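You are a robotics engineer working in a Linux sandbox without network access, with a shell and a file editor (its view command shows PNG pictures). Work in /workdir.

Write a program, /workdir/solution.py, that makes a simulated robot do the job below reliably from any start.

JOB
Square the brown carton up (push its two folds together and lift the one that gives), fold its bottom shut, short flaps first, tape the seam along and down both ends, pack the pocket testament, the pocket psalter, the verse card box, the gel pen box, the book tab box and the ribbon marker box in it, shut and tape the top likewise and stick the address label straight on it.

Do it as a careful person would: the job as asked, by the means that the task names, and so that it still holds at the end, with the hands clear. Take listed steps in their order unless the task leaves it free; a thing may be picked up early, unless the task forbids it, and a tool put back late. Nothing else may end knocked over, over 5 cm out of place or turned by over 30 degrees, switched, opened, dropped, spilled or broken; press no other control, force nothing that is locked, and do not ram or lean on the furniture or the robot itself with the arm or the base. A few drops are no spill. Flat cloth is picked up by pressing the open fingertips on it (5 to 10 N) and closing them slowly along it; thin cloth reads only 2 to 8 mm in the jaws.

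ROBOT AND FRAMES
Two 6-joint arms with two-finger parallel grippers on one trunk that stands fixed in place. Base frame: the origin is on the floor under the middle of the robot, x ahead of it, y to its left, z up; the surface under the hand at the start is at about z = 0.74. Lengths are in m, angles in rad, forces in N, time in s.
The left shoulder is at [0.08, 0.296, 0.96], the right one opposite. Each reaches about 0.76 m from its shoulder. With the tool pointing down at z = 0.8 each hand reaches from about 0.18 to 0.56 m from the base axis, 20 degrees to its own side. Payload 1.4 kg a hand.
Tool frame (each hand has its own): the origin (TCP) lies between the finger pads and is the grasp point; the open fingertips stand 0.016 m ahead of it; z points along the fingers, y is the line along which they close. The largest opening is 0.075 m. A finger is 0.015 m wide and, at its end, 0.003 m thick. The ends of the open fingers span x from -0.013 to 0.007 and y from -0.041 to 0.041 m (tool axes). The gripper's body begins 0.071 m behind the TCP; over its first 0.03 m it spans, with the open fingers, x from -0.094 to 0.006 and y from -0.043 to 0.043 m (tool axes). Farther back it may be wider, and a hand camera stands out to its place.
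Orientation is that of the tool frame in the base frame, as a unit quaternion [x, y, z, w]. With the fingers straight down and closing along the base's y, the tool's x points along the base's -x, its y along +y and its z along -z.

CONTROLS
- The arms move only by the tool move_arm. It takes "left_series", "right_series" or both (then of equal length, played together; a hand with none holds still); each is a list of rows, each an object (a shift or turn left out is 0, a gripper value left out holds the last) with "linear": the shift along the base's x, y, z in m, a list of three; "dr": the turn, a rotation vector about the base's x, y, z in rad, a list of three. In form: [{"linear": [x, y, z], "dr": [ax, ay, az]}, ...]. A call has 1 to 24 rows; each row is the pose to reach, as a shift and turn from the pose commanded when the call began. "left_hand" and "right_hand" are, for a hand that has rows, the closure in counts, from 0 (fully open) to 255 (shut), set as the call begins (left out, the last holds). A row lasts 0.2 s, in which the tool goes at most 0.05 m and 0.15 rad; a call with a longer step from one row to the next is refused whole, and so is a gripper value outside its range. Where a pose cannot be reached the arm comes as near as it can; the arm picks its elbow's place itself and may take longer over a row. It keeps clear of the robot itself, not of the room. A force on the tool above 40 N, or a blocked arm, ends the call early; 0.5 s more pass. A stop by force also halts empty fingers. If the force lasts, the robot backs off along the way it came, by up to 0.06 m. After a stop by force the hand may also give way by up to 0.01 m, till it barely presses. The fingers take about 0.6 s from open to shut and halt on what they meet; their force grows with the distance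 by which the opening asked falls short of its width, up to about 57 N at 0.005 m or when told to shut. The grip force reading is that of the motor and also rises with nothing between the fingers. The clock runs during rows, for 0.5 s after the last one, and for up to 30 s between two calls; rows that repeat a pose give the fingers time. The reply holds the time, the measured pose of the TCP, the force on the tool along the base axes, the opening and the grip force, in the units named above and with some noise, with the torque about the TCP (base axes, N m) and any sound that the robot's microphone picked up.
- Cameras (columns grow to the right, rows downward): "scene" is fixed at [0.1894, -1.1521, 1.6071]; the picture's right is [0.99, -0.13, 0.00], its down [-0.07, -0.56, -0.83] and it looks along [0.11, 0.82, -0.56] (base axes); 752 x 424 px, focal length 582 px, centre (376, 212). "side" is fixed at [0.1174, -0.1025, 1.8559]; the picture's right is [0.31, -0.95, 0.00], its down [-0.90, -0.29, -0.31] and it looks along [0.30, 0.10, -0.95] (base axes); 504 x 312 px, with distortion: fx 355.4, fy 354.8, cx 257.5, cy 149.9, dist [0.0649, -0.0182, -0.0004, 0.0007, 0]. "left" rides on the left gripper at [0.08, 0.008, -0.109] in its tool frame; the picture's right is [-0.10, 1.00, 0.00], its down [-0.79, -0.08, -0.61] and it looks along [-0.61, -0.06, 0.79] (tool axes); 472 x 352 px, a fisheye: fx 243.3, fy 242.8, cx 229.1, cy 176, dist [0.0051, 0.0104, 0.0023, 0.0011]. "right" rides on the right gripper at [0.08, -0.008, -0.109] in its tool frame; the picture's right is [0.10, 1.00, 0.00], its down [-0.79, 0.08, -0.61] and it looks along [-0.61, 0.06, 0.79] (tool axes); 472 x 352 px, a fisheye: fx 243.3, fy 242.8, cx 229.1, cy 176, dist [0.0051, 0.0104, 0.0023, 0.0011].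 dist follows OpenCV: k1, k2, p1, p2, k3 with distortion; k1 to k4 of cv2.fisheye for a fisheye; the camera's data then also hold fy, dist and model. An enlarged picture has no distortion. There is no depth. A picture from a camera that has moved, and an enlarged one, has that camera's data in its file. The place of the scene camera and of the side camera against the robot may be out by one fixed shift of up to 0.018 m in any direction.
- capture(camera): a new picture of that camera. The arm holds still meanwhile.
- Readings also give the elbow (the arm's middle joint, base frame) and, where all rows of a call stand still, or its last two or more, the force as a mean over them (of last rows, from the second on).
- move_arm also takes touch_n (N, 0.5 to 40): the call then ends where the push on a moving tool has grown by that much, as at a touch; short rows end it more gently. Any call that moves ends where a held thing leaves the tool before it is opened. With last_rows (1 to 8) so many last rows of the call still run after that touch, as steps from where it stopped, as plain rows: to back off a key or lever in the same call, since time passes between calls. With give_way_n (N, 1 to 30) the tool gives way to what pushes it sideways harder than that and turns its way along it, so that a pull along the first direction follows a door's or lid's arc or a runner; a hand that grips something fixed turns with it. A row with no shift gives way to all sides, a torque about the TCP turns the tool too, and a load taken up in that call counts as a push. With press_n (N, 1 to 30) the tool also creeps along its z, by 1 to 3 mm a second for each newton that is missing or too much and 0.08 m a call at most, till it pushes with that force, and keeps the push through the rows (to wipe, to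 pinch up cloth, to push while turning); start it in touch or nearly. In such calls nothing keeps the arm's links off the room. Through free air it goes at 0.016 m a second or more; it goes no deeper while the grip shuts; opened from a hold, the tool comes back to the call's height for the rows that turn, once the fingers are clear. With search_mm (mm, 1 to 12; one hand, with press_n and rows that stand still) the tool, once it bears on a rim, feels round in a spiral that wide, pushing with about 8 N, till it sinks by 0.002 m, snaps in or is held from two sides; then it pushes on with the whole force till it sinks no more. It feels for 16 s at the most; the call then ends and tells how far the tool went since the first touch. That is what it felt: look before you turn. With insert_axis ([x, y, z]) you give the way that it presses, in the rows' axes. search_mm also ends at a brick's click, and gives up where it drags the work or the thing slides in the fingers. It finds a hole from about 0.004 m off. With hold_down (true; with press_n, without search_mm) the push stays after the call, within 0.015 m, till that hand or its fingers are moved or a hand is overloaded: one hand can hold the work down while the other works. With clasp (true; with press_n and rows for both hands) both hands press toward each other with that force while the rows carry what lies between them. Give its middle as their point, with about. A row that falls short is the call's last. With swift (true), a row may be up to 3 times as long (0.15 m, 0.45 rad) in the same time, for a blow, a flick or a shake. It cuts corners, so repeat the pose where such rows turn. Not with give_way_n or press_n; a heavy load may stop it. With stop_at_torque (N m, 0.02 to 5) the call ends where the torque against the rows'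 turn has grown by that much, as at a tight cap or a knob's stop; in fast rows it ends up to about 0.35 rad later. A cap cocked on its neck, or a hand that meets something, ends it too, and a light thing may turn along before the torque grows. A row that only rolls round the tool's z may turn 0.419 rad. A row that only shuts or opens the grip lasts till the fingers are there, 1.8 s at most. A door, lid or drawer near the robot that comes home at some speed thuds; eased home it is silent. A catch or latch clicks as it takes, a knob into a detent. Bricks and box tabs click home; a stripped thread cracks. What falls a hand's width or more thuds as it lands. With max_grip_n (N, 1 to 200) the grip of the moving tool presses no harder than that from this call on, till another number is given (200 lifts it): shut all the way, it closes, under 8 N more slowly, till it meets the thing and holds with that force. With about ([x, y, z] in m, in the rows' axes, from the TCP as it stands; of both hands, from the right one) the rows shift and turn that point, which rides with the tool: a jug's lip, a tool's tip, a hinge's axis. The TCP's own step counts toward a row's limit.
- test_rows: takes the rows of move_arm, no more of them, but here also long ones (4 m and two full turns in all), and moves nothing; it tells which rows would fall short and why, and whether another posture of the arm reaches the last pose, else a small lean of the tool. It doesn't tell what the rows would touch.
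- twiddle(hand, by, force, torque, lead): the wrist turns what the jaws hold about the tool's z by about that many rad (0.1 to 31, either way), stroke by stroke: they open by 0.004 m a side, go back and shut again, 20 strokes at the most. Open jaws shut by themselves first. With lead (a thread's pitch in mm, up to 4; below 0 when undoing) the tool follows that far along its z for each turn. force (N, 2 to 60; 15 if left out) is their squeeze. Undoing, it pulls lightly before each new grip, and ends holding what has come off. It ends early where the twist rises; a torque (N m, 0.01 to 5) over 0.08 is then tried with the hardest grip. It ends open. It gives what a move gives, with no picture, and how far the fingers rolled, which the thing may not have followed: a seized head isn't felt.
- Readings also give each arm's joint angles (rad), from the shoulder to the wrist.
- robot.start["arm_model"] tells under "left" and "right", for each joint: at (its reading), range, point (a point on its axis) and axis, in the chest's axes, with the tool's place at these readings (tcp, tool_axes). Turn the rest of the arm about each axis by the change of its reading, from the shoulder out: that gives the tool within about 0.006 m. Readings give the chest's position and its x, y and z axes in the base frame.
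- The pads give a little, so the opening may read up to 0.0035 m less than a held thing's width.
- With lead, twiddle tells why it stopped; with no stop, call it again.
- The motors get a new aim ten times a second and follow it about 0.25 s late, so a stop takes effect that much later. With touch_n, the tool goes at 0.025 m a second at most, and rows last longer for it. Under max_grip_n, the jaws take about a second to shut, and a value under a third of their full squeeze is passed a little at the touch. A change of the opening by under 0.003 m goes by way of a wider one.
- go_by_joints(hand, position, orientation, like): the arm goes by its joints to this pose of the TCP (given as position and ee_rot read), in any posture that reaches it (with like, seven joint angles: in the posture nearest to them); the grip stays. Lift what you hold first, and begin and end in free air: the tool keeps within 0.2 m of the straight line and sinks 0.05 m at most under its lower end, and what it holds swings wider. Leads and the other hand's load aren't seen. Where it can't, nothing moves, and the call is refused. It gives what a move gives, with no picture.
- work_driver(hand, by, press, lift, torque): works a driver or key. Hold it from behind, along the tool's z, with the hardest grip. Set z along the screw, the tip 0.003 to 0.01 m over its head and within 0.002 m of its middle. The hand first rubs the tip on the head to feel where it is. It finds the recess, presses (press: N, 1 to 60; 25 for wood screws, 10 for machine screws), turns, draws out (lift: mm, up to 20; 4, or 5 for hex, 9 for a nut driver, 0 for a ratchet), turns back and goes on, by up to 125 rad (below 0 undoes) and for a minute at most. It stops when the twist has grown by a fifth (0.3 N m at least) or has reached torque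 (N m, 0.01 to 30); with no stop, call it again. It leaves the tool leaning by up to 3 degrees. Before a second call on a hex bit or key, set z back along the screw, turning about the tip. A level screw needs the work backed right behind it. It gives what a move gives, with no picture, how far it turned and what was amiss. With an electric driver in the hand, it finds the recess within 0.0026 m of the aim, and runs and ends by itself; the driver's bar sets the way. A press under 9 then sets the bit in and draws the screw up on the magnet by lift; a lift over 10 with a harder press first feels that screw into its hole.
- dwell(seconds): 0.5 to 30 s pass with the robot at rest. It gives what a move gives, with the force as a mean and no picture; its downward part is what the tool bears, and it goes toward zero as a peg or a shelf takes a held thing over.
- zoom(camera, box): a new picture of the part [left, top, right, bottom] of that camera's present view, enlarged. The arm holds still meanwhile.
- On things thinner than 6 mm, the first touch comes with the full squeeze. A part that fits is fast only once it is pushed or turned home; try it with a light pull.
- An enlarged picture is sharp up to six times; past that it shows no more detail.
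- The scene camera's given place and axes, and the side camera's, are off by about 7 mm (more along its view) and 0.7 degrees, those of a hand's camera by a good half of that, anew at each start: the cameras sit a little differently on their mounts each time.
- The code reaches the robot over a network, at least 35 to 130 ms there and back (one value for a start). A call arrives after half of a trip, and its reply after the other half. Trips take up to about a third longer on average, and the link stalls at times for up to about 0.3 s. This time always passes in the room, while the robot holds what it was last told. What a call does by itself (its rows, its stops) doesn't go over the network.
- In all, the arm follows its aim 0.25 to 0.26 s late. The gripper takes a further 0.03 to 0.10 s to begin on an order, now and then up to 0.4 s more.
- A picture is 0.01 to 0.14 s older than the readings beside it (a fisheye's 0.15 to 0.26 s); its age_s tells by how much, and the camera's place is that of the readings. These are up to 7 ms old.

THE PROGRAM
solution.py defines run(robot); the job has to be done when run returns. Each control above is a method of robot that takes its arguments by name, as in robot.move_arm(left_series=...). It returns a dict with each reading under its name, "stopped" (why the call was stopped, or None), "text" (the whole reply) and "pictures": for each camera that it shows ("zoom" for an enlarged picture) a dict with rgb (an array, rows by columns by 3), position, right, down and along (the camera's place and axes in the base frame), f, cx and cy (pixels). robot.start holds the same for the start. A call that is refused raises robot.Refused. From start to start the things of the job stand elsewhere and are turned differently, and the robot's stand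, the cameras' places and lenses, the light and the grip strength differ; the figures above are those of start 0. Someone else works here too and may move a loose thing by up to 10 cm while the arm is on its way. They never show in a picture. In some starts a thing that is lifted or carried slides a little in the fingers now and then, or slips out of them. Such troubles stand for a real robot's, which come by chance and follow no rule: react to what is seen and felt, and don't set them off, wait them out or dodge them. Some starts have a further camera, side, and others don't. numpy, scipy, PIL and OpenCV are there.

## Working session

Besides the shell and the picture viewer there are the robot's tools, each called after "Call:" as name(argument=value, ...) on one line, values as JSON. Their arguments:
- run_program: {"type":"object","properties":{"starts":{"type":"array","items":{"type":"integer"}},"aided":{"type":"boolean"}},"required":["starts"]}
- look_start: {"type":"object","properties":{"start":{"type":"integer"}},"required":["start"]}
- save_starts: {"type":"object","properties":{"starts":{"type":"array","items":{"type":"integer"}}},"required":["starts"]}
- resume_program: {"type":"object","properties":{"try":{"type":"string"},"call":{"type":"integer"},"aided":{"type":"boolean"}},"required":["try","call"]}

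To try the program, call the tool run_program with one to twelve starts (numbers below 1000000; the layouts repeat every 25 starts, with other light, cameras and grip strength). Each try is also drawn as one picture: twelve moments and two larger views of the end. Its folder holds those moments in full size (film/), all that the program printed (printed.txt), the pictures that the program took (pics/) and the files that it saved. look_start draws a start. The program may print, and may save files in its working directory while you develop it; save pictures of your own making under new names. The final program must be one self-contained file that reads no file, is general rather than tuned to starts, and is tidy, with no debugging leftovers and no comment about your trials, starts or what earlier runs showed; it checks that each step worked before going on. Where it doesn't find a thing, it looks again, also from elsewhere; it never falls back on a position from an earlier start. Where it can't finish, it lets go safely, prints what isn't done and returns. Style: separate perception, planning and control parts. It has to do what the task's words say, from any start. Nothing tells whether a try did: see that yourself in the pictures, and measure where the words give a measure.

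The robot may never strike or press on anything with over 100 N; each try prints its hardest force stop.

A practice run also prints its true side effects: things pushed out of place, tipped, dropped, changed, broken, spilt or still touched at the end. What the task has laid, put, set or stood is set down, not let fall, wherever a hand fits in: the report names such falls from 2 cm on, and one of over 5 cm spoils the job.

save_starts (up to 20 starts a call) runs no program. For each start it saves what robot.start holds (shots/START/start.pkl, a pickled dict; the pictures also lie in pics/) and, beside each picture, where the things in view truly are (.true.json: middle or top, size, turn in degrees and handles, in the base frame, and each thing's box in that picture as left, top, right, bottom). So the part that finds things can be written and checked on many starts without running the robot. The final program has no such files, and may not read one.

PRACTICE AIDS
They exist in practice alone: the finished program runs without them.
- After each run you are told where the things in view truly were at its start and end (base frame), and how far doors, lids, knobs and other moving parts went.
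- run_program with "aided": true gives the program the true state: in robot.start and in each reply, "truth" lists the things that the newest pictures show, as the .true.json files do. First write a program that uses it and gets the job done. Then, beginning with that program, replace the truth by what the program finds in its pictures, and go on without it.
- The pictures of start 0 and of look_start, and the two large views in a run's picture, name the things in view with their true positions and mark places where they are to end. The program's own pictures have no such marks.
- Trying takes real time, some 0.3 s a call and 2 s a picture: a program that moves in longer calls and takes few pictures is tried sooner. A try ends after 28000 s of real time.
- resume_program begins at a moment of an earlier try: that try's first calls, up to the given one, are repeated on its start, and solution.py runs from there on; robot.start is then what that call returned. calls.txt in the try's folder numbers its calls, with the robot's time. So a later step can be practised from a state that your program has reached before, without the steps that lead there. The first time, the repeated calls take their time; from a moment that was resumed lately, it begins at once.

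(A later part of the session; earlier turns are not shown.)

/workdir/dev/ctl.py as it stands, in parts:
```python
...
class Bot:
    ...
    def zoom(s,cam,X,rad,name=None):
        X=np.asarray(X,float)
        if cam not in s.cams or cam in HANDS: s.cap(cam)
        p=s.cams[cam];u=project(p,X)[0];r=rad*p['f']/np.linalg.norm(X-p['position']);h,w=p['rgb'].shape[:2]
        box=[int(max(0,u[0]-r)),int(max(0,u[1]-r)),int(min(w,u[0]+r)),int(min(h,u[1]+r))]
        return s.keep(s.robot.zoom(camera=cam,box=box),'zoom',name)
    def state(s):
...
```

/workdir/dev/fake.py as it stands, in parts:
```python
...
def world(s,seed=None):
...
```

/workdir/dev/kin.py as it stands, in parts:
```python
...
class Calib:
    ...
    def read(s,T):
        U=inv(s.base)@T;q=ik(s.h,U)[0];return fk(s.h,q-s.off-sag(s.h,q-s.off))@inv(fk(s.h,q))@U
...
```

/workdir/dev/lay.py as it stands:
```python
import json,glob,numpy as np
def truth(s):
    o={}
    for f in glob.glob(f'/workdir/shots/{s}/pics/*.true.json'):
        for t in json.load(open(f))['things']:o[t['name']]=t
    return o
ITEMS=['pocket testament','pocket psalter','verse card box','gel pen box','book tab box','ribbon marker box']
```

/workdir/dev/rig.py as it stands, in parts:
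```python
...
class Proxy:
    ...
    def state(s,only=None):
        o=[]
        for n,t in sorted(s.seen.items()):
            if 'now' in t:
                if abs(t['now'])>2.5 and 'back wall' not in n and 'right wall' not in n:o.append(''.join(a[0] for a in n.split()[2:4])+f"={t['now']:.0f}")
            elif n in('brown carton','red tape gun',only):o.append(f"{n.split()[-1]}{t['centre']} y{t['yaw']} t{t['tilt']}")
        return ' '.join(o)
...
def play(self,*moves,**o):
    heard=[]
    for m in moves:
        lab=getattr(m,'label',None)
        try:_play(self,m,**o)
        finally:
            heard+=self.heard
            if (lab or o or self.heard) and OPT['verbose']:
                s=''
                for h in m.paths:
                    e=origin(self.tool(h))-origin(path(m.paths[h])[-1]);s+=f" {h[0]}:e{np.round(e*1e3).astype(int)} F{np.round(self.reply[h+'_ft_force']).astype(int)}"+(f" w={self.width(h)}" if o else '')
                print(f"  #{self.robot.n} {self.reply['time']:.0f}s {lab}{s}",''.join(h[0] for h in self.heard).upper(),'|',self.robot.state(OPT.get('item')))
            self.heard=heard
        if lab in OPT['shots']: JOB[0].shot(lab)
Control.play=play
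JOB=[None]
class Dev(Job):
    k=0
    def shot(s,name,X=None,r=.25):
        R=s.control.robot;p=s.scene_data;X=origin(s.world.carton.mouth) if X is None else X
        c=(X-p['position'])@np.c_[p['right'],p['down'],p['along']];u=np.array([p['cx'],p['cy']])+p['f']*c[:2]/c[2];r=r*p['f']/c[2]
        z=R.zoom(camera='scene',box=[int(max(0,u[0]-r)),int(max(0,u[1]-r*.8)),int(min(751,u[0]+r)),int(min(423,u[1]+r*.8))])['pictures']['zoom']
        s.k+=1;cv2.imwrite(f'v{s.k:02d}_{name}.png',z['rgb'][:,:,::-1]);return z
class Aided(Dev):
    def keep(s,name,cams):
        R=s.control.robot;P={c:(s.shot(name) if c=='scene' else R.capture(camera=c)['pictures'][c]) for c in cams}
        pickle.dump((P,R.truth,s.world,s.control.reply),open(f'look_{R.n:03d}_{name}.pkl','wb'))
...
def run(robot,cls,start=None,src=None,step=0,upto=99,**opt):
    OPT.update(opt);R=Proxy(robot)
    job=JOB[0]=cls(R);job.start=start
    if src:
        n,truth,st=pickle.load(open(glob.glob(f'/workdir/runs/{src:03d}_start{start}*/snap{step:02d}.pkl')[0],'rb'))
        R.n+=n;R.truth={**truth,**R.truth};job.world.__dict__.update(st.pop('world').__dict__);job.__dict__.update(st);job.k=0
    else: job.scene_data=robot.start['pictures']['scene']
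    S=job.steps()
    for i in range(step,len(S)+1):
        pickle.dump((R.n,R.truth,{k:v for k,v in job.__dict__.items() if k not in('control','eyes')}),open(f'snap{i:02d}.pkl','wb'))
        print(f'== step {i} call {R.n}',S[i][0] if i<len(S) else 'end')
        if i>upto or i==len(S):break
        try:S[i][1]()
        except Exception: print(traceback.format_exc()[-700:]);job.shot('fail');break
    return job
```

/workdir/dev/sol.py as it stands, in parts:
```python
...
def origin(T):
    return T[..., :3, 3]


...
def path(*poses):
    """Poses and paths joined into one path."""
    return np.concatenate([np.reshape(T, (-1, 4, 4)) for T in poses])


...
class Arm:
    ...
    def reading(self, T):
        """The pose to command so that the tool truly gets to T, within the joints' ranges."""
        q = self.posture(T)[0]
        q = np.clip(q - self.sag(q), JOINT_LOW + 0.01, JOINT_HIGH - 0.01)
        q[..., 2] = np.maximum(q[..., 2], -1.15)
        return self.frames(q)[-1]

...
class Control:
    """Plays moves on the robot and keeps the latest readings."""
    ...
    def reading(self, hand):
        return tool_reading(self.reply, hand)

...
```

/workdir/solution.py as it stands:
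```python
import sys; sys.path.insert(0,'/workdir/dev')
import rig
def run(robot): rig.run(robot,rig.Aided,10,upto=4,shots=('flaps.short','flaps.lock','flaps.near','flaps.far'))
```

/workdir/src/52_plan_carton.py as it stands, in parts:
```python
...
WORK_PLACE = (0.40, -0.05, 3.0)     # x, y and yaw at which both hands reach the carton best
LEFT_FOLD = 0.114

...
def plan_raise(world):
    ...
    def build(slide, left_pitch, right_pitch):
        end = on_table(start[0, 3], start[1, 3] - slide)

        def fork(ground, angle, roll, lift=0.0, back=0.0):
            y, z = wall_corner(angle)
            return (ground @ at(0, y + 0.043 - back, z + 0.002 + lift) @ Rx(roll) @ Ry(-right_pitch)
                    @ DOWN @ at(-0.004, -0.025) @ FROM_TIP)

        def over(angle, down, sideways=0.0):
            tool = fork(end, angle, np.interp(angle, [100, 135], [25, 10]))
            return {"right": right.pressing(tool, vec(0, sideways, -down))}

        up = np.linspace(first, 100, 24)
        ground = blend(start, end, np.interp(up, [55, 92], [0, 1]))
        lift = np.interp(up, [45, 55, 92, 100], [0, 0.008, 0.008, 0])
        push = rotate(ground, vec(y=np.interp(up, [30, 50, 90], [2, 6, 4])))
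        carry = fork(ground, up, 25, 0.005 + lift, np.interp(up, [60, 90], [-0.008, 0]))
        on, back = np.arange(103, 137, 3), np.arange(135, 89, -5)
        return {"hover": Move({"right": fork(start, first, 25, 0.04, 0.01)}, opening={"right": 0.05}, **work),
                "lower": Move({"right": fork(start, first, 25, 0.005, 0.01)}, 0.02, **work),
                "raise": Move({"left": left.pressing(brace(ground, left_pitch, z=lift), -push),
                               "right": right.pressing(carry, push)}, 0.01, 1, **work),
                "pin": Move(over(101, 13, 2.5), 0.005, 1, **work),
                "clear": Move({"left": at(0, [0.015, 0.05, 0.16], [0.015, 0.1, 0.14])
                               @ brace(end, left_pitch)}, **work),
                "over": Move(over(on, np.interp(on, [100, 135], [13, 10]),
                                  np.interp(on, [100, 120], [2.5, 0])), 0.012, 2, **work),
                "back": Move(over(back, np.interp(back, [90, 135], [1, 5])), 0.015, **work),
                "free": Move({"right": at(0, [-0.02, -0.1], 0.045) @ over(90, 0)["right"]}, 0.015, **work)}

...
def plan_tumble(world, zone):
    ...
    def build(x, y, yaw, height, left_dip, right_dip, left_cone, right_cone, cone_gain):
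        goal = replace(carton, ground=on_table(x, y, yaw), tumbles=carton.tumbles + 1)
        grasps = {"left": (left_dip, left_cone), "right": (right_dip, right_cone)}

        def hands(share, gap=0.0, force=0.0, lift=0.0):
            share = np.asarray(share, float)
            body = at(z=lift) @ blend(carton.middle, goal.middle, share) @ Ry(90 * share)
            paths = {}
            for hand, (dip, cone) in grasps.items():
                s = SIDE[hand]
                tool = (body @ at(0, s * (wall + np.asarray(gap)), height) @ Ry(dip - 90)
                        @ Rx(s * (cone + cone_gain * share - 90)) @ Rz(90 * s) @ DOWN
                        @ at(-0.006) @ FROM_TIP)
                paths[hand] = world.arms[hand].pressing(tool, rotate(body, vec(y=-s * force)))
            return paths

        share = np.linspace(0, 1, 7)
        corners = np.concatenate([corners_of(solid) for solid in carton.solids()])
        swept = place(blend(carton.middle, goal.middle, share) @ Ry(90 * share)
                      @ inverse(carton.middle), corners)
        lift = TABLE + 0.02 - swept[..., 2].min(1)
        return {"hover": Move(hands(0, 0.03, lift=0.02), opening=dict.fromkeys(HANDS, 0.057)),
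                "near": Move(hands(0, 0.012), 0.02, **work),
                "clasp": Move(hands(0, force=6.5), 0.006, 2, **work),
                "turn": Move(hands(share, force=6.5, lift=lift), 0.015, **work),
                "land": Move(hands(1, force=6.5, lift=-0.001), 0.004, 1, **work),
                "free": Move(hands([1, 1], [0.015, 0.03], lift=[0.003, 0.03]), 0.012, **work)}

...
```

```bash
cd /workdir; head -22 runs/042_start10/printed.txt | cut -c1-220; sed -n 27,57p runs/042_start10/calls.txt | cut -c1-100; tools/v 3 480
```

```text
== step 0 call 0 find the things
== step 1 call 3 square the carton
 plan crack 0.16 4.2s left_pitch=7.09 right_pitch=1.04 brace:l.free[0]=0.16 crease:l.free[13]=0.25
  #6 18s crack.lower l:e[-1  0  0] F[-1  2  3] r:e[-2 -1  0] F[0 0 3]  | carton[0.387, -0.009, 0.742] y-100.0 t0
  #7 20s crack.brace l:e[-1  0  5] F[-3  4 10]  | carton[0.387, -0.009, 0.742] y-100.0 t0
  #8 21s crack.meet r:e[ 0 -2  0] F[-5 -2  2]  | carton[0.388, -0.006, 0.742] y-100.0 t0
  #9 22s crack.load l:e[ 1 10 -3] F[ 4 10  6] r:e[ -5 -15   0] F[-4 -7  0]  | carton[0.388, -0.006, 0.742] y-99.0 t0
  #10 24s crack.lift l:e[  5  22 -14] F[ 5 14  4] r:e[-14 -35  -4] F[ -2 -15  -2]  | carton[0.388, -0.007, 0.748] y-99.0 t3
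  #11 26s crack.crack l:e[ 10  36 -29] F[ 5 22  2] r:e[-23 -59  -6] F[ -1 -22   1]  | carton[0.388, -0.008, 0.742] y-99.0 t0 lw=12
  #12 31s crack.crease l:e[-2 -1  3] F[2 3 4] r:e[-3 -2  0] F[3 0 1]  | carton[0.386, -0.009, 0.742] y-100.0 t0 lw=30
  #13 32s crack.free r:e[ 0 -1 -2] F[-3  0 -2]  | carton[0.386, -0.009, 0.742] y-100.0 t0 lw=23
  carton [ 0.386 -0.009] -10.0 off [-1.  0.] 0 carton[0.386, -0.009, 0.742] y-100.0 t0 lw=23
 plan raise 0.31 4.4s slide=0.041 left_pitch=4.02 right_pitch=10.1 raise:l.free[0]=0.31
  #18 40s raise.hover r:e[ 0 -1  0] F[0 0 2]  | carton[0.386, -0.009, 0.742] y-100.0 t0 lw=23
  #19 40s raise.lower r:e[-1 -1  1] F[0 0 2]  | carton[0.386, -0.009, 0.742] y-100.0 t0 lw=23
  #21 48s raise.raise l:e[-3  6 -1] F[-4  8  7] r:e[-2 -9 -3] F[ 0 -5  3]  | carton[0.385, -0.051, 0.747] y-90.0 t1 lw=102
  #22 50s raise.pin r:e[ 4  7 10] F[-3 -5 15]  | carton[0.385, -0.053, 0.744] y-90.0 t1 lw=105
  #23 52s raise.clear l:e[-2 -1 -1] F[ 1 -1 -3]  | carton[0.385, -0.053, 0.742] y-90.0 t0 lw=106
  #24 56s raise.over r:e[ 2 -3 11] F[ -1 -10  21]  | carton[0.385, -0.053, 0.742] y-90.0 t0
  #25 58s raise.back r:e[-1  5  2] F[4 2 2]  | carton[0.385, -0.053, 0.742] y-90.0 t0 lw=97
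  #26 61s raise.free r:e[ 0 -1  0] F[-5  0 -2]  | carton[0.385, -0.053, 0.742] y-90.0 t0 lw=81
  carton [ 0.385 -0.053] 0.0 off [-1. -3.] 0 carton[0.385, -0.053, 0.742] y-90.0 t0 lw=81
27 65.7 s move_arm
28 69.8 s move_arm
29 70.8 s dwell
30 70.9 s capture
31 71.0 s capture
32 71.0 s zoom
33 82.6 s move_arm
34 85.4 s move_arm
35 91.0 s move_arm
36 96.5 s move_arm
37 98.8 s move_arm
38 99.8 s move_arm
39 101.6 s move_arm
40 107.0 s move_arm
41 107.9 s move_arm
42 109.9 s move_arm
43 111.5 s move_arm
44 116.9 s move_arm
45 122.2 s move_arm
46 123.4 s move_arm
47 128.9 s move_arm
48 134.2 s move_arm
49 135.0 s move_arm
50 136.1 s dwell
51 136.1 s capture
52 136.2 s capture
53 136.2 s zoom
54 145.7 s move_arm
55 149.1 s move_arm
56 153.5 s move_arm
57 153.6 s zoom
```

View /workdir/view/a.png

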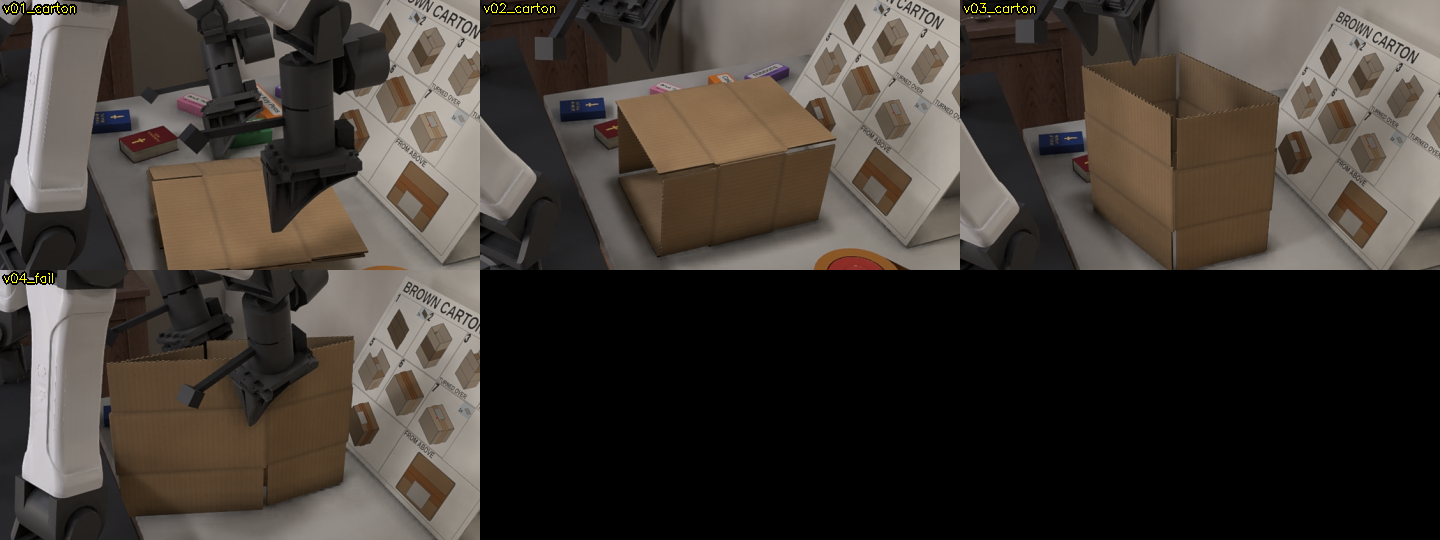

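```bash
cd /workdir; python3 - <<'EOF'
p='dev/rig.py';s=open(p).read()
s=s.replace('''        lab=getattr(m,'label',None)
''','''        lab=getattr(m,'label',None);self.ROWS=OPT.get('trace',{}).get(lab,24)
''')
s=s.replace('''JOB=[None]''','''_send=Control.send
def send(self,rows,o):
    _send(self,rows,o)
    if self.ROWS<24:
        print('     .',*[f"{h[0]}:e{np.round((origin(self.reading(h))-origin(rows[h][-1]))*1e3).astype(int)} F{np.round(self.reply[h+'_ft_force']).astype(int)}" for h in rows],''.join(h[0] for h in self.heard).upper(),self.robot.state(OPT.get('item')))
        if OPT.get('film'):JOB[0].shot('t')
Control.send=send
JOB=[None]''')
open(p,'w').write(s)
EOF
cat > tools/sol <<'EOF'
#!/bin/bash
# sol 'args': writes a dev solution.py and rebuilds
/workdir/tools/build; printf "import sys; sys.path.insert(0,'/workdir/dev')\nimport rig\ndef run(robot): rig.run(robot,$1)\n" > /workdir/solution.py
EOF
chmod +x tools/sol; tools/sol "rig.Aided,10,42,2,2,trace={'tumble.turn':4},film=True"
```

```text
(no output)
```

Call:
resume_program(try="042_start10", call=32, aided=true)

```text
start 10: the program ran to its end; ended at 140 s after 33 calls; force stops 0; side effects: none; picture: runs/043_start10/film.png
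truly, at the start (base frame, m): brown carton middle [0.387, -0.009, 0.742], turned -100.0 degrees; pocket testament middle [0.304, 0.186, 0.752], turned -78.0 degrees; brown carton inside top [0.343, -0.001, 0.818], turned -100.0 degrees; pocket psalter middle [0.255, 0.299, 0.749], turned 80.0 degrees; verse card box middle [0.423, 0.167, 0.752], turned -91.0 degrees; gel pen box middle [0.547, 0.259, 0.751], turned -179.0 degrees; book tab box middle [0.431, 0.303, 0.75], turned -149.0 degrees; ribbon marker box middle [0.648, 0.311, 0.75], turned -68.0 degrees; address label middle [0.446, -0.493, 0.815], turned -92.0 degrees; brown carton back bottom flap middle [0.274, -0.142, 0.751], turned to 0.0 degrees (shut 90.0, open 0.0); brown carton front bottom flap middle [0.3, 0.006, 0.742], turned to 0.0 degrees (shut 90.0, open 0.0); brown carton left bottom flap middle [0.309, 0.04, 0.748], turned to 0.0 degrees (shut 90.0, open 0.0); brown carton right bottom flap middle [0.272, -0.177, 0.744], turned to -0.0 degrees (shut 90.0, open 0.0); brown carton back wall middle [0.362, -0.157, 0.751], turned to 178.0 degrees (shut 90.0, open 0.0); brown carton left wall middle [0.393, 0.026, 0.748], turned to 2.0 degrees (shut 90.0, open 0.0); brown carton right wall middle [0.356, -0.192, 0.744], turned to 2.0 degrees (shut 90.0, open 0.0)
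truly, at the end (base frame, m): brown carton middle [0.284, -0.041, 0.866], turned -72.0 degrees; pocket testament middle [0.304, 0.186, 0.752], turned -78.0 degrees; brown carton inside top [0.358, -0.018, 0.911], turned -72.0 degrees; pocket psalter middle [0.255, 0.299, 0.749], turned 80.0 degrees; verse card box middle [0.472, 0.165, 0.752], turned -94.0 degrees; gel pen box middle [0.547, 0.259, 0.751], turned -179.0 degrees; book tab box middle [0.431, 0.303, 0.75], turned -149.0 degrees; ribbon marker box middle [0.648, 0.311, 0.75], turned -68.0 degrees; address label middle [0.446, -0.493, 0.815], turned -92.0 degrees; brown carton left bottom flap middle [0.328, 0.067, 0.951], turned to 0.0 degrees (shut 90.0, open 0.0); brown carton front bottom flap middle [0.285, -0.041, 0.955], turned to 0.1 degrees (shut 90.0, open 0.0); brown carton right bottom flap middle [0.395, -0.146, 0.951], turned to -0.0 degrees (shut 90.0, open 0.0); brown carton left wall middle [0.328, 0.067, 0.866], turned to 73.1 degrees (shut 90.0, open 0.0); brown carton back bottom flap middle [0.438, -0.037, 0.955], turned to 0.0 degrees (shut 90.0, open 0.0); brown carton right wall middle [0.395, -0.146, 0.866], turned to 73.1 degrees (shut 90.0, open 0.0); brown carton back wall middle [0.438, -0.037, 0.866], turned to 106.9 degrees (shut 90.0, open 0.0)
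truly, parts that move: brown carton back bottom flap turns from 90 (shut) to 0 (open) degrees: 0 at the start, 0 to 0 on the way, 0 at the end; brown carton front bottom flap turns from 90 (shut) to 0 (open) degrees: 0 at the start, 0 to 0.1 on the way, 0.1 at the end; brown carton left bottom flap turns from 90 (shut) to 0 (open) degrees: 0 at the start, 0 to 0 on the way, 0 at the end; brown carton right bottom flap turns from 90 (shut) to 0 (open) degrees: -0 at the start, -0 to -0 on the way, -0 at the end; brown carton back wall turns from 90 (shut) to 0 (open) degrees: 178 at the start, 45 to 178 on the way, 106.9 at the end; brown carton left wall turns from 90 (shut) to 0 (open) degrees: 2 at the start, 2 to 106.2 on the way, 73.1 at the end; brown carton right wall turns from 90 (shut) to 0 (open) degrees: 2 at the start, 2 to 135.1 on the way, 73.1 at the end; brown carton right top flap turns from 90 (shut) to 0 (open) degrees: -0 at the start, -0 to -0 on the way, -0 at the end
== step 2 call 32 stand it bottom up
 plan tumble 0.52 6.2s x=0.394 y=-0.0373 yaw=0.342 height=0.0158 left_dip=32.5 right_dip=24.9 left_cone=40 right_cone=38 cone_gain=3.1 hover:r.free[0]=0.52
  #38 100s tumble.near l:e[-2 -2  0] F[0 2 4] r:e[-1  1  2] F[-2 -1  4]  | carton[0.385, -0.052, 0.742] y-90.0 t0 lw=84
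  #39 102s tumble.clasp l:e[ 3  4 -2] F[ 0  9 -3] r:e[ 5 -4  0] F[ -1 -10   4]  | carton[0.386, -0.055, 0.742] y-90.0 t0 lw=90
     . l:e[ 4  6 -6] F[-1  3 -5] r:e[ 5 -4 -3] F[ 0 -4 -5]  carton[0.378, -0.053, 0.773] y-90.0 t7 lw=90
     . l:e[  3   6 -10] F[-2  3 -4] r:e[ 4 -4 -5] F[-2 -4 -2]  carton[0.361, -0.051, 0.802] y-90.0 t23 lw=89
     . l:e[ 2  6 -9] F[-2  4 -3] r:e[ 4 -5 -4] F[-4 -1  0]  carton[0.345, -0.05, 0.831] y-90.0 t37 lw=89
     . l:e[ 1  7 -7] F[-7  4  0] r:e[ 3 -4 -5] F[-4 -5  1]  carton[0.331, -0.047, 0.853] y-90.0 t52 lw=90
     . l:e[-3  6 -6] F[-6  4  0] r:e[ 1 -5 -4] F[-4 -2  0]  carton[0.31, -0.046, 0.865] y-84.0 t67 lw=84
     . l:e[-2  3 -3] F[-6  2  1] r:e[ 0 -3 -2] F[-5  0  0]  carton[0.286, -0.045, 0.875] y-73.0 t84 lw=75
     . l:e[-2  3 -1] F[-2  2  0] r:e[ 1 -2 -2] F[-7  0  0]  carton[0.287, -0.042, 0.872] y-73.0 t87 lw=74
  #53 112s tumble.turn l:e[-2  2 -1] F[-2  2  0] r:e[ 1 -2 -2] F[-7  0  0]  | carton[0.287, -0.042, 0.872] y-73.0 t87 lw=74
  #54 114s tumble.land l:e[-2  1  2] F[-1  2  4] r:e[-1 -2  1] F[-4 -2  3]  | carton[0.284, -0.041, 0.866] y-72.0 t90 lw=73
  #55 115s tumble.free l:e[ 0 -1 -1] F[-3  0 -1] r:e[ 1  2 -1] F[ 0  1 -2]  | carton[0.284, -0.041, 0.866] y-72.0 t90 lw=73
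  carton [ 0.357 -0.017] 18.0 off [-37.  20.] 18 carton[0.284, -0.041, 0.866] y-72.0 t90 lw=73
== step 3 call 65 fold the bottom
```

```bash
cd /workdir; tools/v 3 520 'v0[2-7]*'
```

```text
(no output)
```

View /workdir/view/a.png

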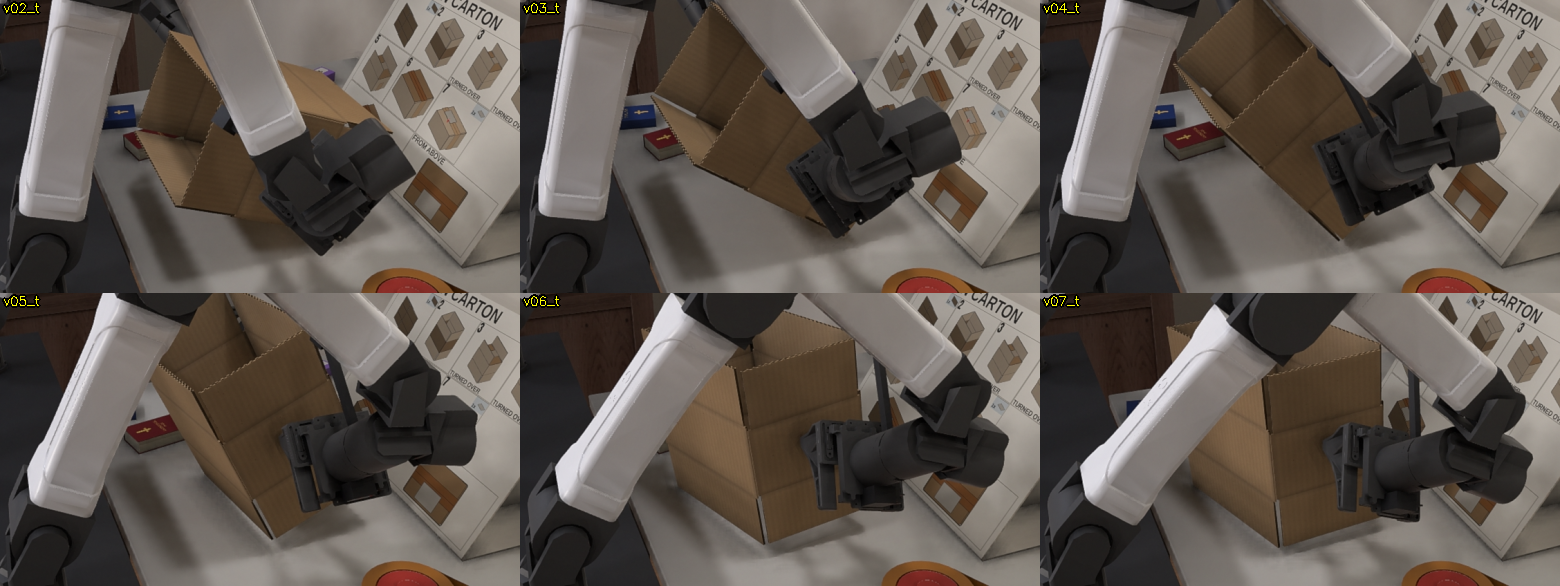

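```bash
cd /workdir; python3 - <<'EOF'
p='dev/rig.py';s=open(p).read()
s=s.replace("""    def shot(s,name,X=None,r=.25):
        R=s.control.robot;p=s.scene_data;""","""    def shot(s,name,X=None,r=.25,cam=None):
        cam=cam or OPT.get('cam','scene');R=s.control.robot
        if cam=='side' and 'side' not in OPT: OPT['side']=R.capture(camera='side')['pictures']['side']
        p=s.scene_data if cam=='scene' else OPT['side'];H,W=p['rgb'].shape[:2];""")
s=s.replace("camera='scene',box","camera=cam,box").replace("min(751,","min(W-1,").replace("min(423,","min(H-1,").replace("(s.shot(name) if c=='scene'","(s.shot(name,origin(s.world.carton.middle),cam=c) if c=='scene'")
open(p,'w').write(s)
EOF
cat > /tmp/t.py <<'EOF'
from fake import *
import glob
for f in sorted(glob.glob('runs/042*/look*')): print(f,pickle.load(open(f,'rb'))[1]['verse card box']['centre'])
EOF
tools/py /tmp/t.py; tools/sol "rig.Aided,10,42,2,2,trace={'tumble.turn':4},film=True,cam='side'"
```

```text
runs/042_start10/look_003_gun.pkl [0.423, 0.167, 0.752]
runs/042_start10/look_017_carton.pkl [0.472, 0.165, 0.752]
runs/042_start10/look_032_carton.pkl [0.472, 0.165, 0.752]
runs/042_start10/look_053_carton.pkl [0.472, 0.165, 0.752]
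```

Call:
resume_program(try="042_start10", call=32, aided=true)

```text
start 10: the program ran to its end; ended at 140 s after 34 calls; force stops 0; side effects: none; picture: runs/044_start10/film.png
truly, at the start (base frame, m): brown carton middle [0.387, -0.009, 0.742], turned -100.0 degrees; pocket testament middle [0.304, 0.186, 0.752], turned -78.0 degrees; brown carton inside top [0.343, -0.001, 0.818], turned -100.0 degrees; pocket psalter middle [0.255, 0.299, 0.749], turned 80.0 degrees; verse card box middle [0.423, 0.167, 0.752], turned -91.0 degrees; gel pen box middle [0.547, 0.259, 0.751], turned -179.0 degrees; book tab box middle [0.431, 0.303, 0.75], turned -149.0 degrees; ribbon marker box middle [0.648, 0.311, 0.75], turned -68.0 degrees; address label middle [0.446, -0.493, 0.815], turned -92.0 degrees; brown carton back bottom flap middle [0.274, -0.142, 0.751], turned to 0.0 degrees (shut 90.0, open 0.0); brown carton front bottom flap middle [0.3, 0.006, 0.742], turned to 0.0 degrees (shut 90.0, open 0.0); brown carton left bottom flap middle [0.309, 0.04, 0.748], turned to 0.0 degrees (shut 90.0, open 0.0); brown carton right bottom flap middle [0.272, -0.177, 0.744], turned to -0.0 degrees (shut 90.0, open 0.0); brown carton back wall middle [0.362, -0.157, 0.751], turned to 178.0 degrees (shut 90.0, open 0.0); brown carton left wall middle [0.393, 0.026, 0.748], turned to 2.0 degrees (shut 90.0, open 0.0); brown carton right wall middle [0.356, -0.192, 0.744], turned to 2.0 degrees (shut 90.0, open 0.0)
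truly, at the end (base frame, m): brown carton middle [0.292, -0.04, 0.866], turned -75.0 degrees; pocket testament middle [0.304, 0.186, 0.752], turned -78.0 degrees; brown carton inside top [0.366, -0.02, 0.911], turned -75.0 degrees; pocket psalter middle [0.255, 0.299, 0.749], turned 80.0 degrees; verse card box middle [0.472, 0.165, 0.752], turned -94.0 degrees; gel pen box middle [0.547, 0.259, 0.751], turned -179.0 degrees; book tab box middle [0.431, 0.303, 0.75], turned -149.0 degrees; ribbon marker box middle [0.648, 0.311, 0.75], turned -68.0 degrees; address label middle [0.446, -0.493, 0.815], turned -92.0 degrees; brown carton left bottom flap middle [0.34, 0.069, 0.951], turned to 0.0 degrees (shut 90.0, open 0.0); brown carton front bottom flap middle [0.292, -0.04, 0.955], turned to 0.1 degrees (shut 90.0, open 0.0); brown carton right bottom flap middle [0.397, -0.147, 0.951], turned to -0.0 degrees (shut 90.0, open 0.0); brown carton left wall middle [0.34, 0.069, 0.866], turned to 75.4 degrees (shut 90.0, open 0.0); brown carton back bottom flap middle [0.445, -0.038, 0.955], turned to 0.0 degrees (shut 90.0, open 0.0); brown carton right wall middle [0.397, -0.147, 0.866], turned to 75.4 degrees (shut 90.0, open 0.0); brown carton back wall middle [0.445, -0.038, 0.866], turned to 104.6 degrees (shut 90.0, open 0.0)
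truly, parts that move: brown carton back bottom flap turns from 90 (shut) to 0 (open) degrees: 0 at the start, 0 to 0 on the way, 0 at the end; brown carton front bottom flap turns from 90 (shut) to 0 (open) degrees: 0 at the start, 0 to 0.1 on the way, 0.1 at the end; brown carton left bottom flap turns from 90 (shut) to 0 (open) degrees: 0 at the start, 0 to 0 on the way, 0 at the end; brown carton right bottom flap turns from 90 (shut) to 0 (open) degrees: -0 at the start, -0 to -0 on the way, -0 at the end; brown carton back wall turns from 90 (shut) to 0 (open) degrees: 178 at the start, 89.9 to 178 on the way, 104.6 at the end; brown carton left wall turns from 90 (shut) to 0 (open) degrees: 2 at the start, 2 to 90.1 on the way, 75.4 at the end; brown carton right wall turns from 90 (shut) to 0 (open) degrees: 2 at the start, 2 to 90.1 on the way, 75.4 at the end; brown carton back top flap turns from 90 (shut) to 0 (open) degrees: 0 at the start, 0 to 0.1 on the way, 0.1 at the end
== step 2 call 32 stand it bottom up
 plan tumble 0.52 6.2s x=0.394 y=-0.0373 yaw=0.342 height=0.0158 left_dip=32.5 right_dip=24.9 left_cone=40 right_cone=38 cone_gain=3.1 hover:r.free[0]=0.52
  #38 100s tumble.near l:e[-1 -2  1] F[0 2 4] r:e[-1  1  2] F[-1 -2  3]  | carton[0.385, -0.052, 0.742] y-90.0 t0 lw=84
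  #39 102s tumble.clasp l:e[ 3  4 -2] F[-1  9 -3] r:e[ 6 -5  0] F[  0 -10  -1]  | carton[0.387, -0.055, 0.742] y-90.0 t0 lw=90
     . l:e[ 4  6 -7] F[ 1  3 -5] r:e[ 5 -4 -2] F[ 0 -4 -5]  carton[0.379, -0.054, 0.773] y-91.0 t7 lw=90
     . l:e[  3   6 -11] F[-1  4 -4] r:e[ 5 -4 -6] F[ 0 -5 -6]  carton[0.362, -0.051, 0.801] y-90.0 t22 lw=90
     . l:e[ 1  6 -8] F[ 0  5 -2] r:e[ 4 -5 -3] F[-3 -3  0]  carton[0.346, -0.05, 0.831] y-90.0 t37 lw=89
     . l:e[ 1  7 -8] F[-5  5  0] r:e[ 2 -4 -5] F[-5 -4  1]  carton[0.326, -0.047, 0.848] y-87.0 t52 lw=86
     . l:e[-3  6 -6] F[-8  4  0] r:e[ 2 -5 -4] F[-3 -4  1]  carton[0.314, -0.045, 0.866] y-85.0 t67 lw=85
     . l:e[-2  4 -4] F[-6  3  1] r:e[ 1 -3 -3] F[ 5 -5 -1]  carton[0.293, -0.044, 0.874] y-76.0 t82 lw=78
     . l:e[-4  4 -3] F[-7  3  1] r:e[ 1 -3 -3] F[-6 -2  0]  carton[0.294, -0.041, 0.871] y-76.0 t85 lw=77
  #54 112s tumble.turn l:e[-4  4 -3] F[-7  3  1] r:e[ 1 -3 -3] F[-6 -2  0]  | carton[0.294, -0.041, 0.871] y-76.0 t85 lw=77
  #55 114s tumble.land l:e[-3  1  3] F[-1  3  5] r:e[ 1 -3 -2] F[-1 -3  3]  | carton[0.292, -0.04, 0.866] y-75.0 t90 lw=75
  #56 115s tumble.free l:e[ 0 -1 -1] F[ 4  1 -4] r:e[ 1  2 -2] F[ 1  1 -2]  | carton[0.292, -0.04, 0.866] y-75.0 t90 lw=75
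  carton [ 0.366 -0.02 ] 15.0 off [-28.  17.] 15 carton[0.292, -0.04, 0.866] y-75.0 t90 lw=75
== step 3 call 66 fold the bottom
```

```bash
cd /workdir; tools/v 3 520 'v0[2-7]*'
```

```text
(no output)
```

View /workdir/view/a.png

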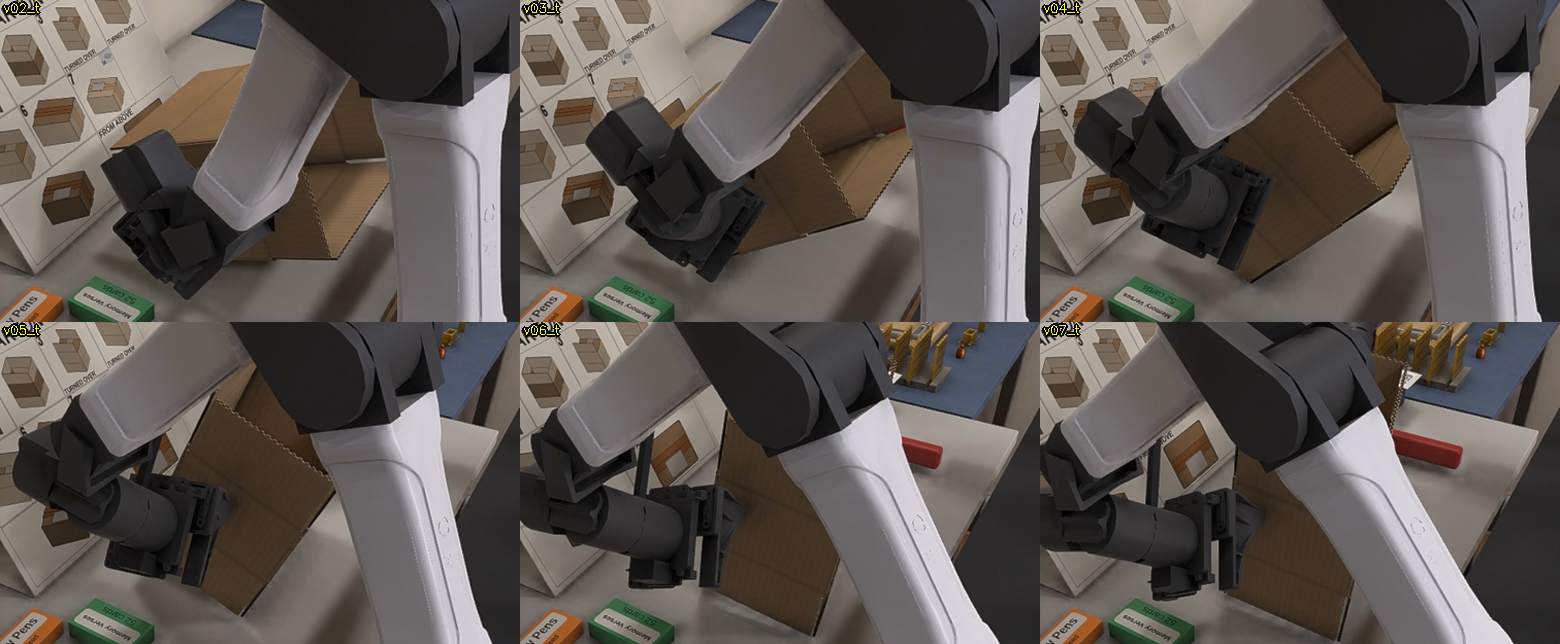

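```bash
cd /workdir; sed -i 's/force=6.5/force=CLASP/g; s/np.interp(on, \[100, 120\], \[2.5, 0\])), 0.012, 2, \*\*work)/np.interp(on, [100, 120], [2.5, 0])), 0.012, 22, **work)/; s/^LEFT_FOLD = 0.114/&\nCLASP = 11.0/' src/52_plan_carton.py
python3 - <<'EOF'
p='/workdir/dev/rig.py';s=open(p).read()
s=s.replace("    OPT.update(opt);R=Proxy(robot)\n","    OPT.update(opt);R=Proxy(robot);sys.stdout=open('log.txt','w',buffering=1)\n")
open(p,'w').write(s)
EOF
cat > tools/log <<'EOF'
#!/bin/bash
# log [pattern] [run]: the dev log of the last (or given) run
d=${2:+$(ls -d /workdir/runs/${2}_*)}; d=${d:-$(ls -d /workdir/runs/* | sort -V | tail -1)}
grep -E "${1:-.}" $d/log.txt | sed 's/  */ /g; s/\[ /[/g; s/, /,/g' | cut -c1-${W:-170}
EOF
chmod +x tools/log; tools/sol "rig.Aided,10,upto=4,item='verse card box',shots=('flaps.short','flaps.lock','flaps.near','flaps.far')"
```

```text
(no output)
```

Call:
run_program(starts=[10], aided=true)

```text
start 10: the program ran to its end; ended at 213 s after 87 calls; force stops 0; side effects: kit gun is still touched; picture: runs/045_start10/film.png
truly, at the start (base frame, m): brown carton middle [0.387, -0.009, 0.742], turned -100.0 degrees; pocket testament middle [0.304, 0.186, 0.752], turned -78.0 degrees; brown carton inside top [0.343, -0.001, 0.818], turned -100.0 degrees; pocket psalter middle [0.255, 0.299, 0.749], turned 80.0 degrees; verse card box middle [0.423, 0.167, 0.752], turned -91.0 degrees; gel pen box middle [0.547, 0.259, 0.751], turned -179.0 degrees; book tab box middle [0.431, 0.303, 0.75], turned -149.0 degrees; ribbon marker box middle [0.648, 0.311, 0.75], turned -68.0 degrees; address label middle [0.446, -0.493, 0.815], turned -92.0 degrees; brown carton back bottom flap middle [0.274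, -0.142, 0.751], turned to 0.0 degrees (shut 90.0, open 0.0); brown carton front bottom flap middle [0.3, 0.006, 0.742], turned to 0.0 degrees (shut 90.0, open 0.0); brown carton left bottom flap middle [0.309, 0.04, 0.748], turned to 0.0 degrees (shut 90.0, open 0.0); brown carton right bottom flap middle [0.272, -0.177, 0.744], turned to -0.0 degrees (shut 90.0, open 0.0); brown carton back wall middle [0.362, -0.157, 0.751], turned to 178.0 degrees (shut 90.0, open 0.0); brown carton left wall middle [0.393, 0.026, 0.748], turned to 2.0 degrees (shut 90.0, open 0.0); brown carton right wall middle [0.356, -0.192, 0.744], turned to 2.0 degrees (shut 90.0, open 0.0)
truly, at the end (base frame, m): brown carton middle [0.387, -0.049, 0.866], turned -110.0 degrees; pocket testament middle [0.304, 0.186, 0.752], turned -78.0 degrees; brown carton inside top [0.459, -0.075, 0.911], turned -110.0 degrees; pocket psalter middle [0.255, 0.299, 0.749], turned 80.0 degrees; verse card box middle [0.423, 0.167, 0.752], turned -91.0 degrees; gel pen box middle [0.547, 0.259, 0.751], turned -179.0 degrees; book tab box middle [0.431, 0.303, 0.75], turned -149.0 degrees; ribbon marker box middle [0.648, 0.311, 0.75], turned -68.0 degrees; address label middle [0.446, -0.493, 0.815], turned -92.0 degrees; red tape gun middle [0.521, -0.35, 0.931], turned 0.0 degrees; brown carton front bottom flap middle [0.388, -0.049, 0.955], turned to 1.4 degrees (shut 90.0, open 0.0); brown carton right wall middle [0.421, -0.182, 0.866], turned to 88.3 degrees (shut 90.0, open 0.0); brown carton right bottom flap middle [0.434, -0.146, 0.916], turned to 85.1 degrees (shut 90.0, open 0.0); label feeder middle [0.479, -0.494, 0.777], turned -92.0 degrees; brown carton back bottom flap middle [0.53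, -0.105, 0.955], turned to 0.6 degrees (shut 90.0, open 0.0); brown carton left bottom flap middle [0.483, -0.007, 0.916], turned to 85.2 degrees (shut 90.0, open 0.0)
truly, parts that move: brown carton back bottom flap turns from 90 (shut) to 0 (open) degrees: 0 at the start, 0 to 0.6 on the way, 0.6 at the end; brown carton front bottom flap turns from 90 (shut) to 0 (open) degrees: 0 at the start, 0 to 2.7 on the way, 1.4 at the end; brown carton left bottom flap turns from 90 (shut) to 0 (open) degrees: 0 at the start, 0 to 147 on the way, 85.2 at the end; brown carton right bottom flap turns from 90 (shut) to 0 (open) degrees: -0 at the start, -0 to 146.6 on the way, 85.1 at the end; brown carton back wall turns from 90 (shut) to 0 (open) degrees: 178 at the start, 45 to 178 on the way, 91.7 at the end; brown carton left wall turns from 90 (shut) to 0 (open) degrees: 2 at the start, 2 to 106.4 on the way, 88.3 at the end; brown carton right wall turns from 90 (shut) to 0 (open) degrees: 2 at the start, 2 to 135.1 on the way, 88.3 at the end; brown carton right top flap turns from 90 (shut) to 0 (open) degrees: -0 at the start, -0 to -0 on the way, -0 at the end
```

```bash
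cd /workdir; tools/log | tail -n +8; tools/v 3 520 'v{0[3-9],1}*'
```

```text
 #10 24s crack.lift l:e[6 22 -14] F[0 16 3] r:e[-15 -35 -3] F[0 -15 -3] | carton[0.388,-0.007,0.749] y-99.0 t4 box[0.423,0.167,0.752] y-91.0 t0
 #11 26s crack.crack l:e[11 36 -29] F[1 22 2] r:e[-24 -59 -7] F[-4 -22 2] | carton[0.388,-0.008,0.742] y-99.0 t0 lw=12 box[0.423,0.167,0.752] y-91.0 t0
 #12 31s crack.crease l:e[-1 -1 3] F[4 2 4] r:e[-3 -2 0] F[-1 0 2] | carton[0.386,-0.009,0.742] y-100.0 t0 lw=30 box[0.423,0.167,0.752] y-91.0 t0
 #13 32s crack.free r:e[0 0 -3] F[-2 -1 -3] | carton[0.386,-0.009,0.742] y-100.0 t0 lw=23 box[0.423,0.167,0.752] y-91.0 t0
 carton [0.386 -0.009] -10.0 off [-1. 0.] 0 carton[0.386,-0.009,0.742] y-100.0 t0 lw=23
 plan raise 0.31 4.4s slide=0.041 left_pitch=4.02 right_pitch=10.1 raise:l.free[0]=0.31
 #18 40s raise.hover r:e[-1 -1 0] F[0 0 2] | carton[0.386,-0.009,0.742] y-100.0 t0 lw=23 box[0.423,0.167,0.752] y-91.0 t0
 #19 40s raise.lower r:e[0 0 1] F[0 0 4] | carton[0.386,-0.009,0.742] y-100.0 t0 lw=23 box[0.423,0.167,0.752] y-91.0 t0
 #21 48s raise.raise l:e[-2 6 -1] F[-1 7 6] r:e[-1 -10 -3] F[0 -5 2] | carton[0.385,-0.051,0.747] y-90.0 t1 lw=102 box[0.423,0.167,0.752] y-91.0 t0
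 #22 50s raise.pin r:e[4 6 10] F[-2 -4 14] | carton[0.385,-0.053,0.744] y-90.0 t1 lw=105 box[0.423,0.167,0.752] y-91.0 t0
 #23 52s raise.clear l:e[-2 -1 0] F[-4 -1 -1] | carton[0.385,-0.053,0.742] y-90.0 t0 lw=106 box[0.423,0.167,0.752] y-91.0 t0
 #25 60s raise.over r:e[2 -3 11] F[-1 -9 22] | carton[0.385,-0.052,0.742] y-90.0 t0 box[0.423,0.167,0.752] y-91.0 t0
 #26 63s raise.back r:e[-1 3 2] F[3 1 -1] | carton[0.385,-0.052,0.742] y-90.0 t0 lw=96 box[0.423,0.167,0.752] y-91.0 t0
 #27 65s raise.free r:e[0 0 -1] F[-4 1 -1] | carton[0.385,-0.052,0.742] y-90.0 t0 lw=90 box[0.423,0.167,0.752] y-91.0 t0
 carton [0.385 -0.052] 0.0 off [-1. -2.] 0 carton[0.385,-0.052,0.742] y-90.0 t0 lw=90
== step 2 call 33 stand it bottom up
 plan tumble 0.98 1.0s x=0.4 y=-0.0647 yaw=-2.72 height=0.0222 left_dip=30.5 right_dip=22.1 left_cone=35.8 right_cone=36.3 cone_gain=1.27 
 #39 99s tumble.near l:e[-2 0 1] F[-1 1 4] r:e[-2 -1 1] F[-1 -2 4] | carton[0.385,-0.052,0.742] y-90.0 t0 lw=90 box[0.423,0.167,0.752] y-91.0 t0
 #40 100s tumble.clasp l:e[7 6 -2] F[-1 15 4] r:e[8 -5 -1] F[-2 -15 5] | carton[0.39,-0.053,0.742] y-90.0 t0 lw=90 box[0.423,0.167,0.752] y-91.0 t0
 #42 107s tumble.turn l:e[-3 9 -10] F[-3 10 2] r:e[0 -6 -7] F[2 -13 -2] | carton[0.321,-0.064,0.874] y-90.0 t89 lw=89 box[0.423,0.167,0.752] y-91.0 t0
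 #43 109s tumble.land l:e[-1 7 3] F[-5 13 6] r:e[-1 -7 -2] F[-2 -15 8] | carton[0.321,-0.062,0.866] y-91.0 t90 lw=88 box[0.423,0.167,0.752] y-91.0 t0
 #44 111s tumble.free l:e[0 0 -2] F[-1 0 -2] r:e[0 1 -1] F[-2 0 -2] | carton[0.321,-0.062,0.866] y-91.0 t90 lw=88 box[0.423,0.167,0.752] y-91.0 t0
 carton [0.398 -0.063] -1.0 off [-2. 1.] 2 carton[0.321,-0.062,0.866] y-91.0 t90 lw=88
== step 3 call 54 fold the bottom
 plan flaps 1.11 0.7s left_pitch=10.6 right_pitch=14.6 near_pitch=24.5 far_pitch=5.01 far_lean=48.5 
 #58 154s flaps.short l:e[3 -9 4] F[-1 -2 3] r:e[3 9 2] F[-2 0 2] | carton[0.321,-0.061,0.866] y-91.0 t90 lb=147 lw=88 rb=147 box[0.423,0.167,0.752] y-91.0 t0
 #60 156s flaps.out l:e[0 1 1] F[-6 4 -4] r:e[1 3 0] F[-3 -1 -1] | carton[0.324,-0.062,0.866] y-90.0 t90 lb=96 rb=97 box[0.423,0.167,0.752] y-91.0 t0
 #61 158s flaps.across l:e[0 2 3] F[-1 0 3] | carton[0.324,-0.062,0.866] y-90.0 t90 lb=95 rb=96 box[0.423,0.167,0.752] y-91.0 t0
 #62 161s flaps.lock l:e[-1 0 4] F[-2 0 2] | carton[0.36,-0.056,0.866] y-105.0 t90 fb=3 lb=86 rb=96 box[0.423,0.167,0.752] y-91.0 t0
 #64 164s flaps.near l:e[2 0 3] F[0 -1 3] r:e[1 2 -1] F[-10 -1 -5] | carton[0.389,-0.049,0.866] y-110.0 t90 lb=85 lw=90 rb=85 box[0.423,0.167,0.752] y-91.0 t0
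 #66 166s flaps.beyond r:e[0 -1 0] F[4 1 2] | carton[0.389,-0.049,0.867] y-110.0 t90 lb=85 lw=90 rb=85 box[0.423,0.167,0.752] y-91.0 t0
 #67 168s flaps.catch r:e[2 1 2] F[6 0 3] | carton[0.385,-0.049,0.868] y-109.0 t90 lb=85 lw=89 rb=85 box[0.423,0.167,0.752] y-91.0 t0
 #68 174s flaps.far r:e[37 10 25] F[4 2 22] | carton[0.389,-0.066,0.89] y-106.0 t96 lb=85 rb=85 box[0.423,0.167,0.752] y-91.0 t0
 #70 177s flaps.free l:e[0 1 -1] F[0 1 -4] r:e[0 1 0] F[-8 1 -3] | carton[0.387,-0.049,0.866] y-110.0 t90 lb=85 lw=88 rb=85 box[0.423,0.167,0.752] y-91.0 t0
 carton [0.459 -0.075] -20.0 off [61. -12.] -19 carton[0.387,-0.049,0.866] y-110.0 t90 lb=85 lw=88 rb=85
== step 4 call 76 take the tape gun
 plan take_gun 2.17 0.0s pitch=20 rear=62 slide=0 
 #81 198s take_gun.lower r:e[-1 0 1] F[-1 0 2] | carton[0.387,-0.049,0.866] y-110.0 t90 lb=85 rb=85 gun[0.426,-0.351,0.769] y0.0 t0 box[0.423,0.167,0.752] y-91.0 t0
 #82 202s None r:e[0 0 1] F[0 0 1] w=0.022 | carton[0.387,-0.049,0.866] y-110.0 t90 lb=85 rb=85 gun[0.426,-0.352,0.769] y1.0 t0 box[0.423,0.167,0.752] y-91.0 t0
 #84 210s take_gun.swivel r:e[-8 2 -22] F[-5 1 -2] | carton[0.387,-0.049,0.866] y-110.0 t90 rb=85 gun[0.529,-0.353,0.886] y-2.0 t66 box[0.423,0.167,0.752] y-91.0 t0
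 #85 212s None r:e[-8 1 -22] F[-4 1 -2] w=0.0218 | carton[0.387,-0.049,0.866] y-110.0 t90 rb=85 gun[0.529,-0.352,0.886] y-2.0 t66 box[0.423,0.167,0.752] y-91.0 t0
 #86 213s take_gun.lift r:e[-8 2 -23] F[1 0 -9] | carton[0.387,-0.049,0.866] y-110.0 t90 lb=85 rb=85 gun[0.522,-0.35,0.931] y0.0 t68 box[0.423,0.167,0.752] y-91.0 t0
 grip [143.151 0.006 -0.008 0.001] [-0.1 0.8 -0.1 -0.1 2. 0.6 -0.8 0.8]
== step 5 call 87 tack the seamls: cannot access '/workdir/runs/045_start10/v1*.png': No such file or directory
```

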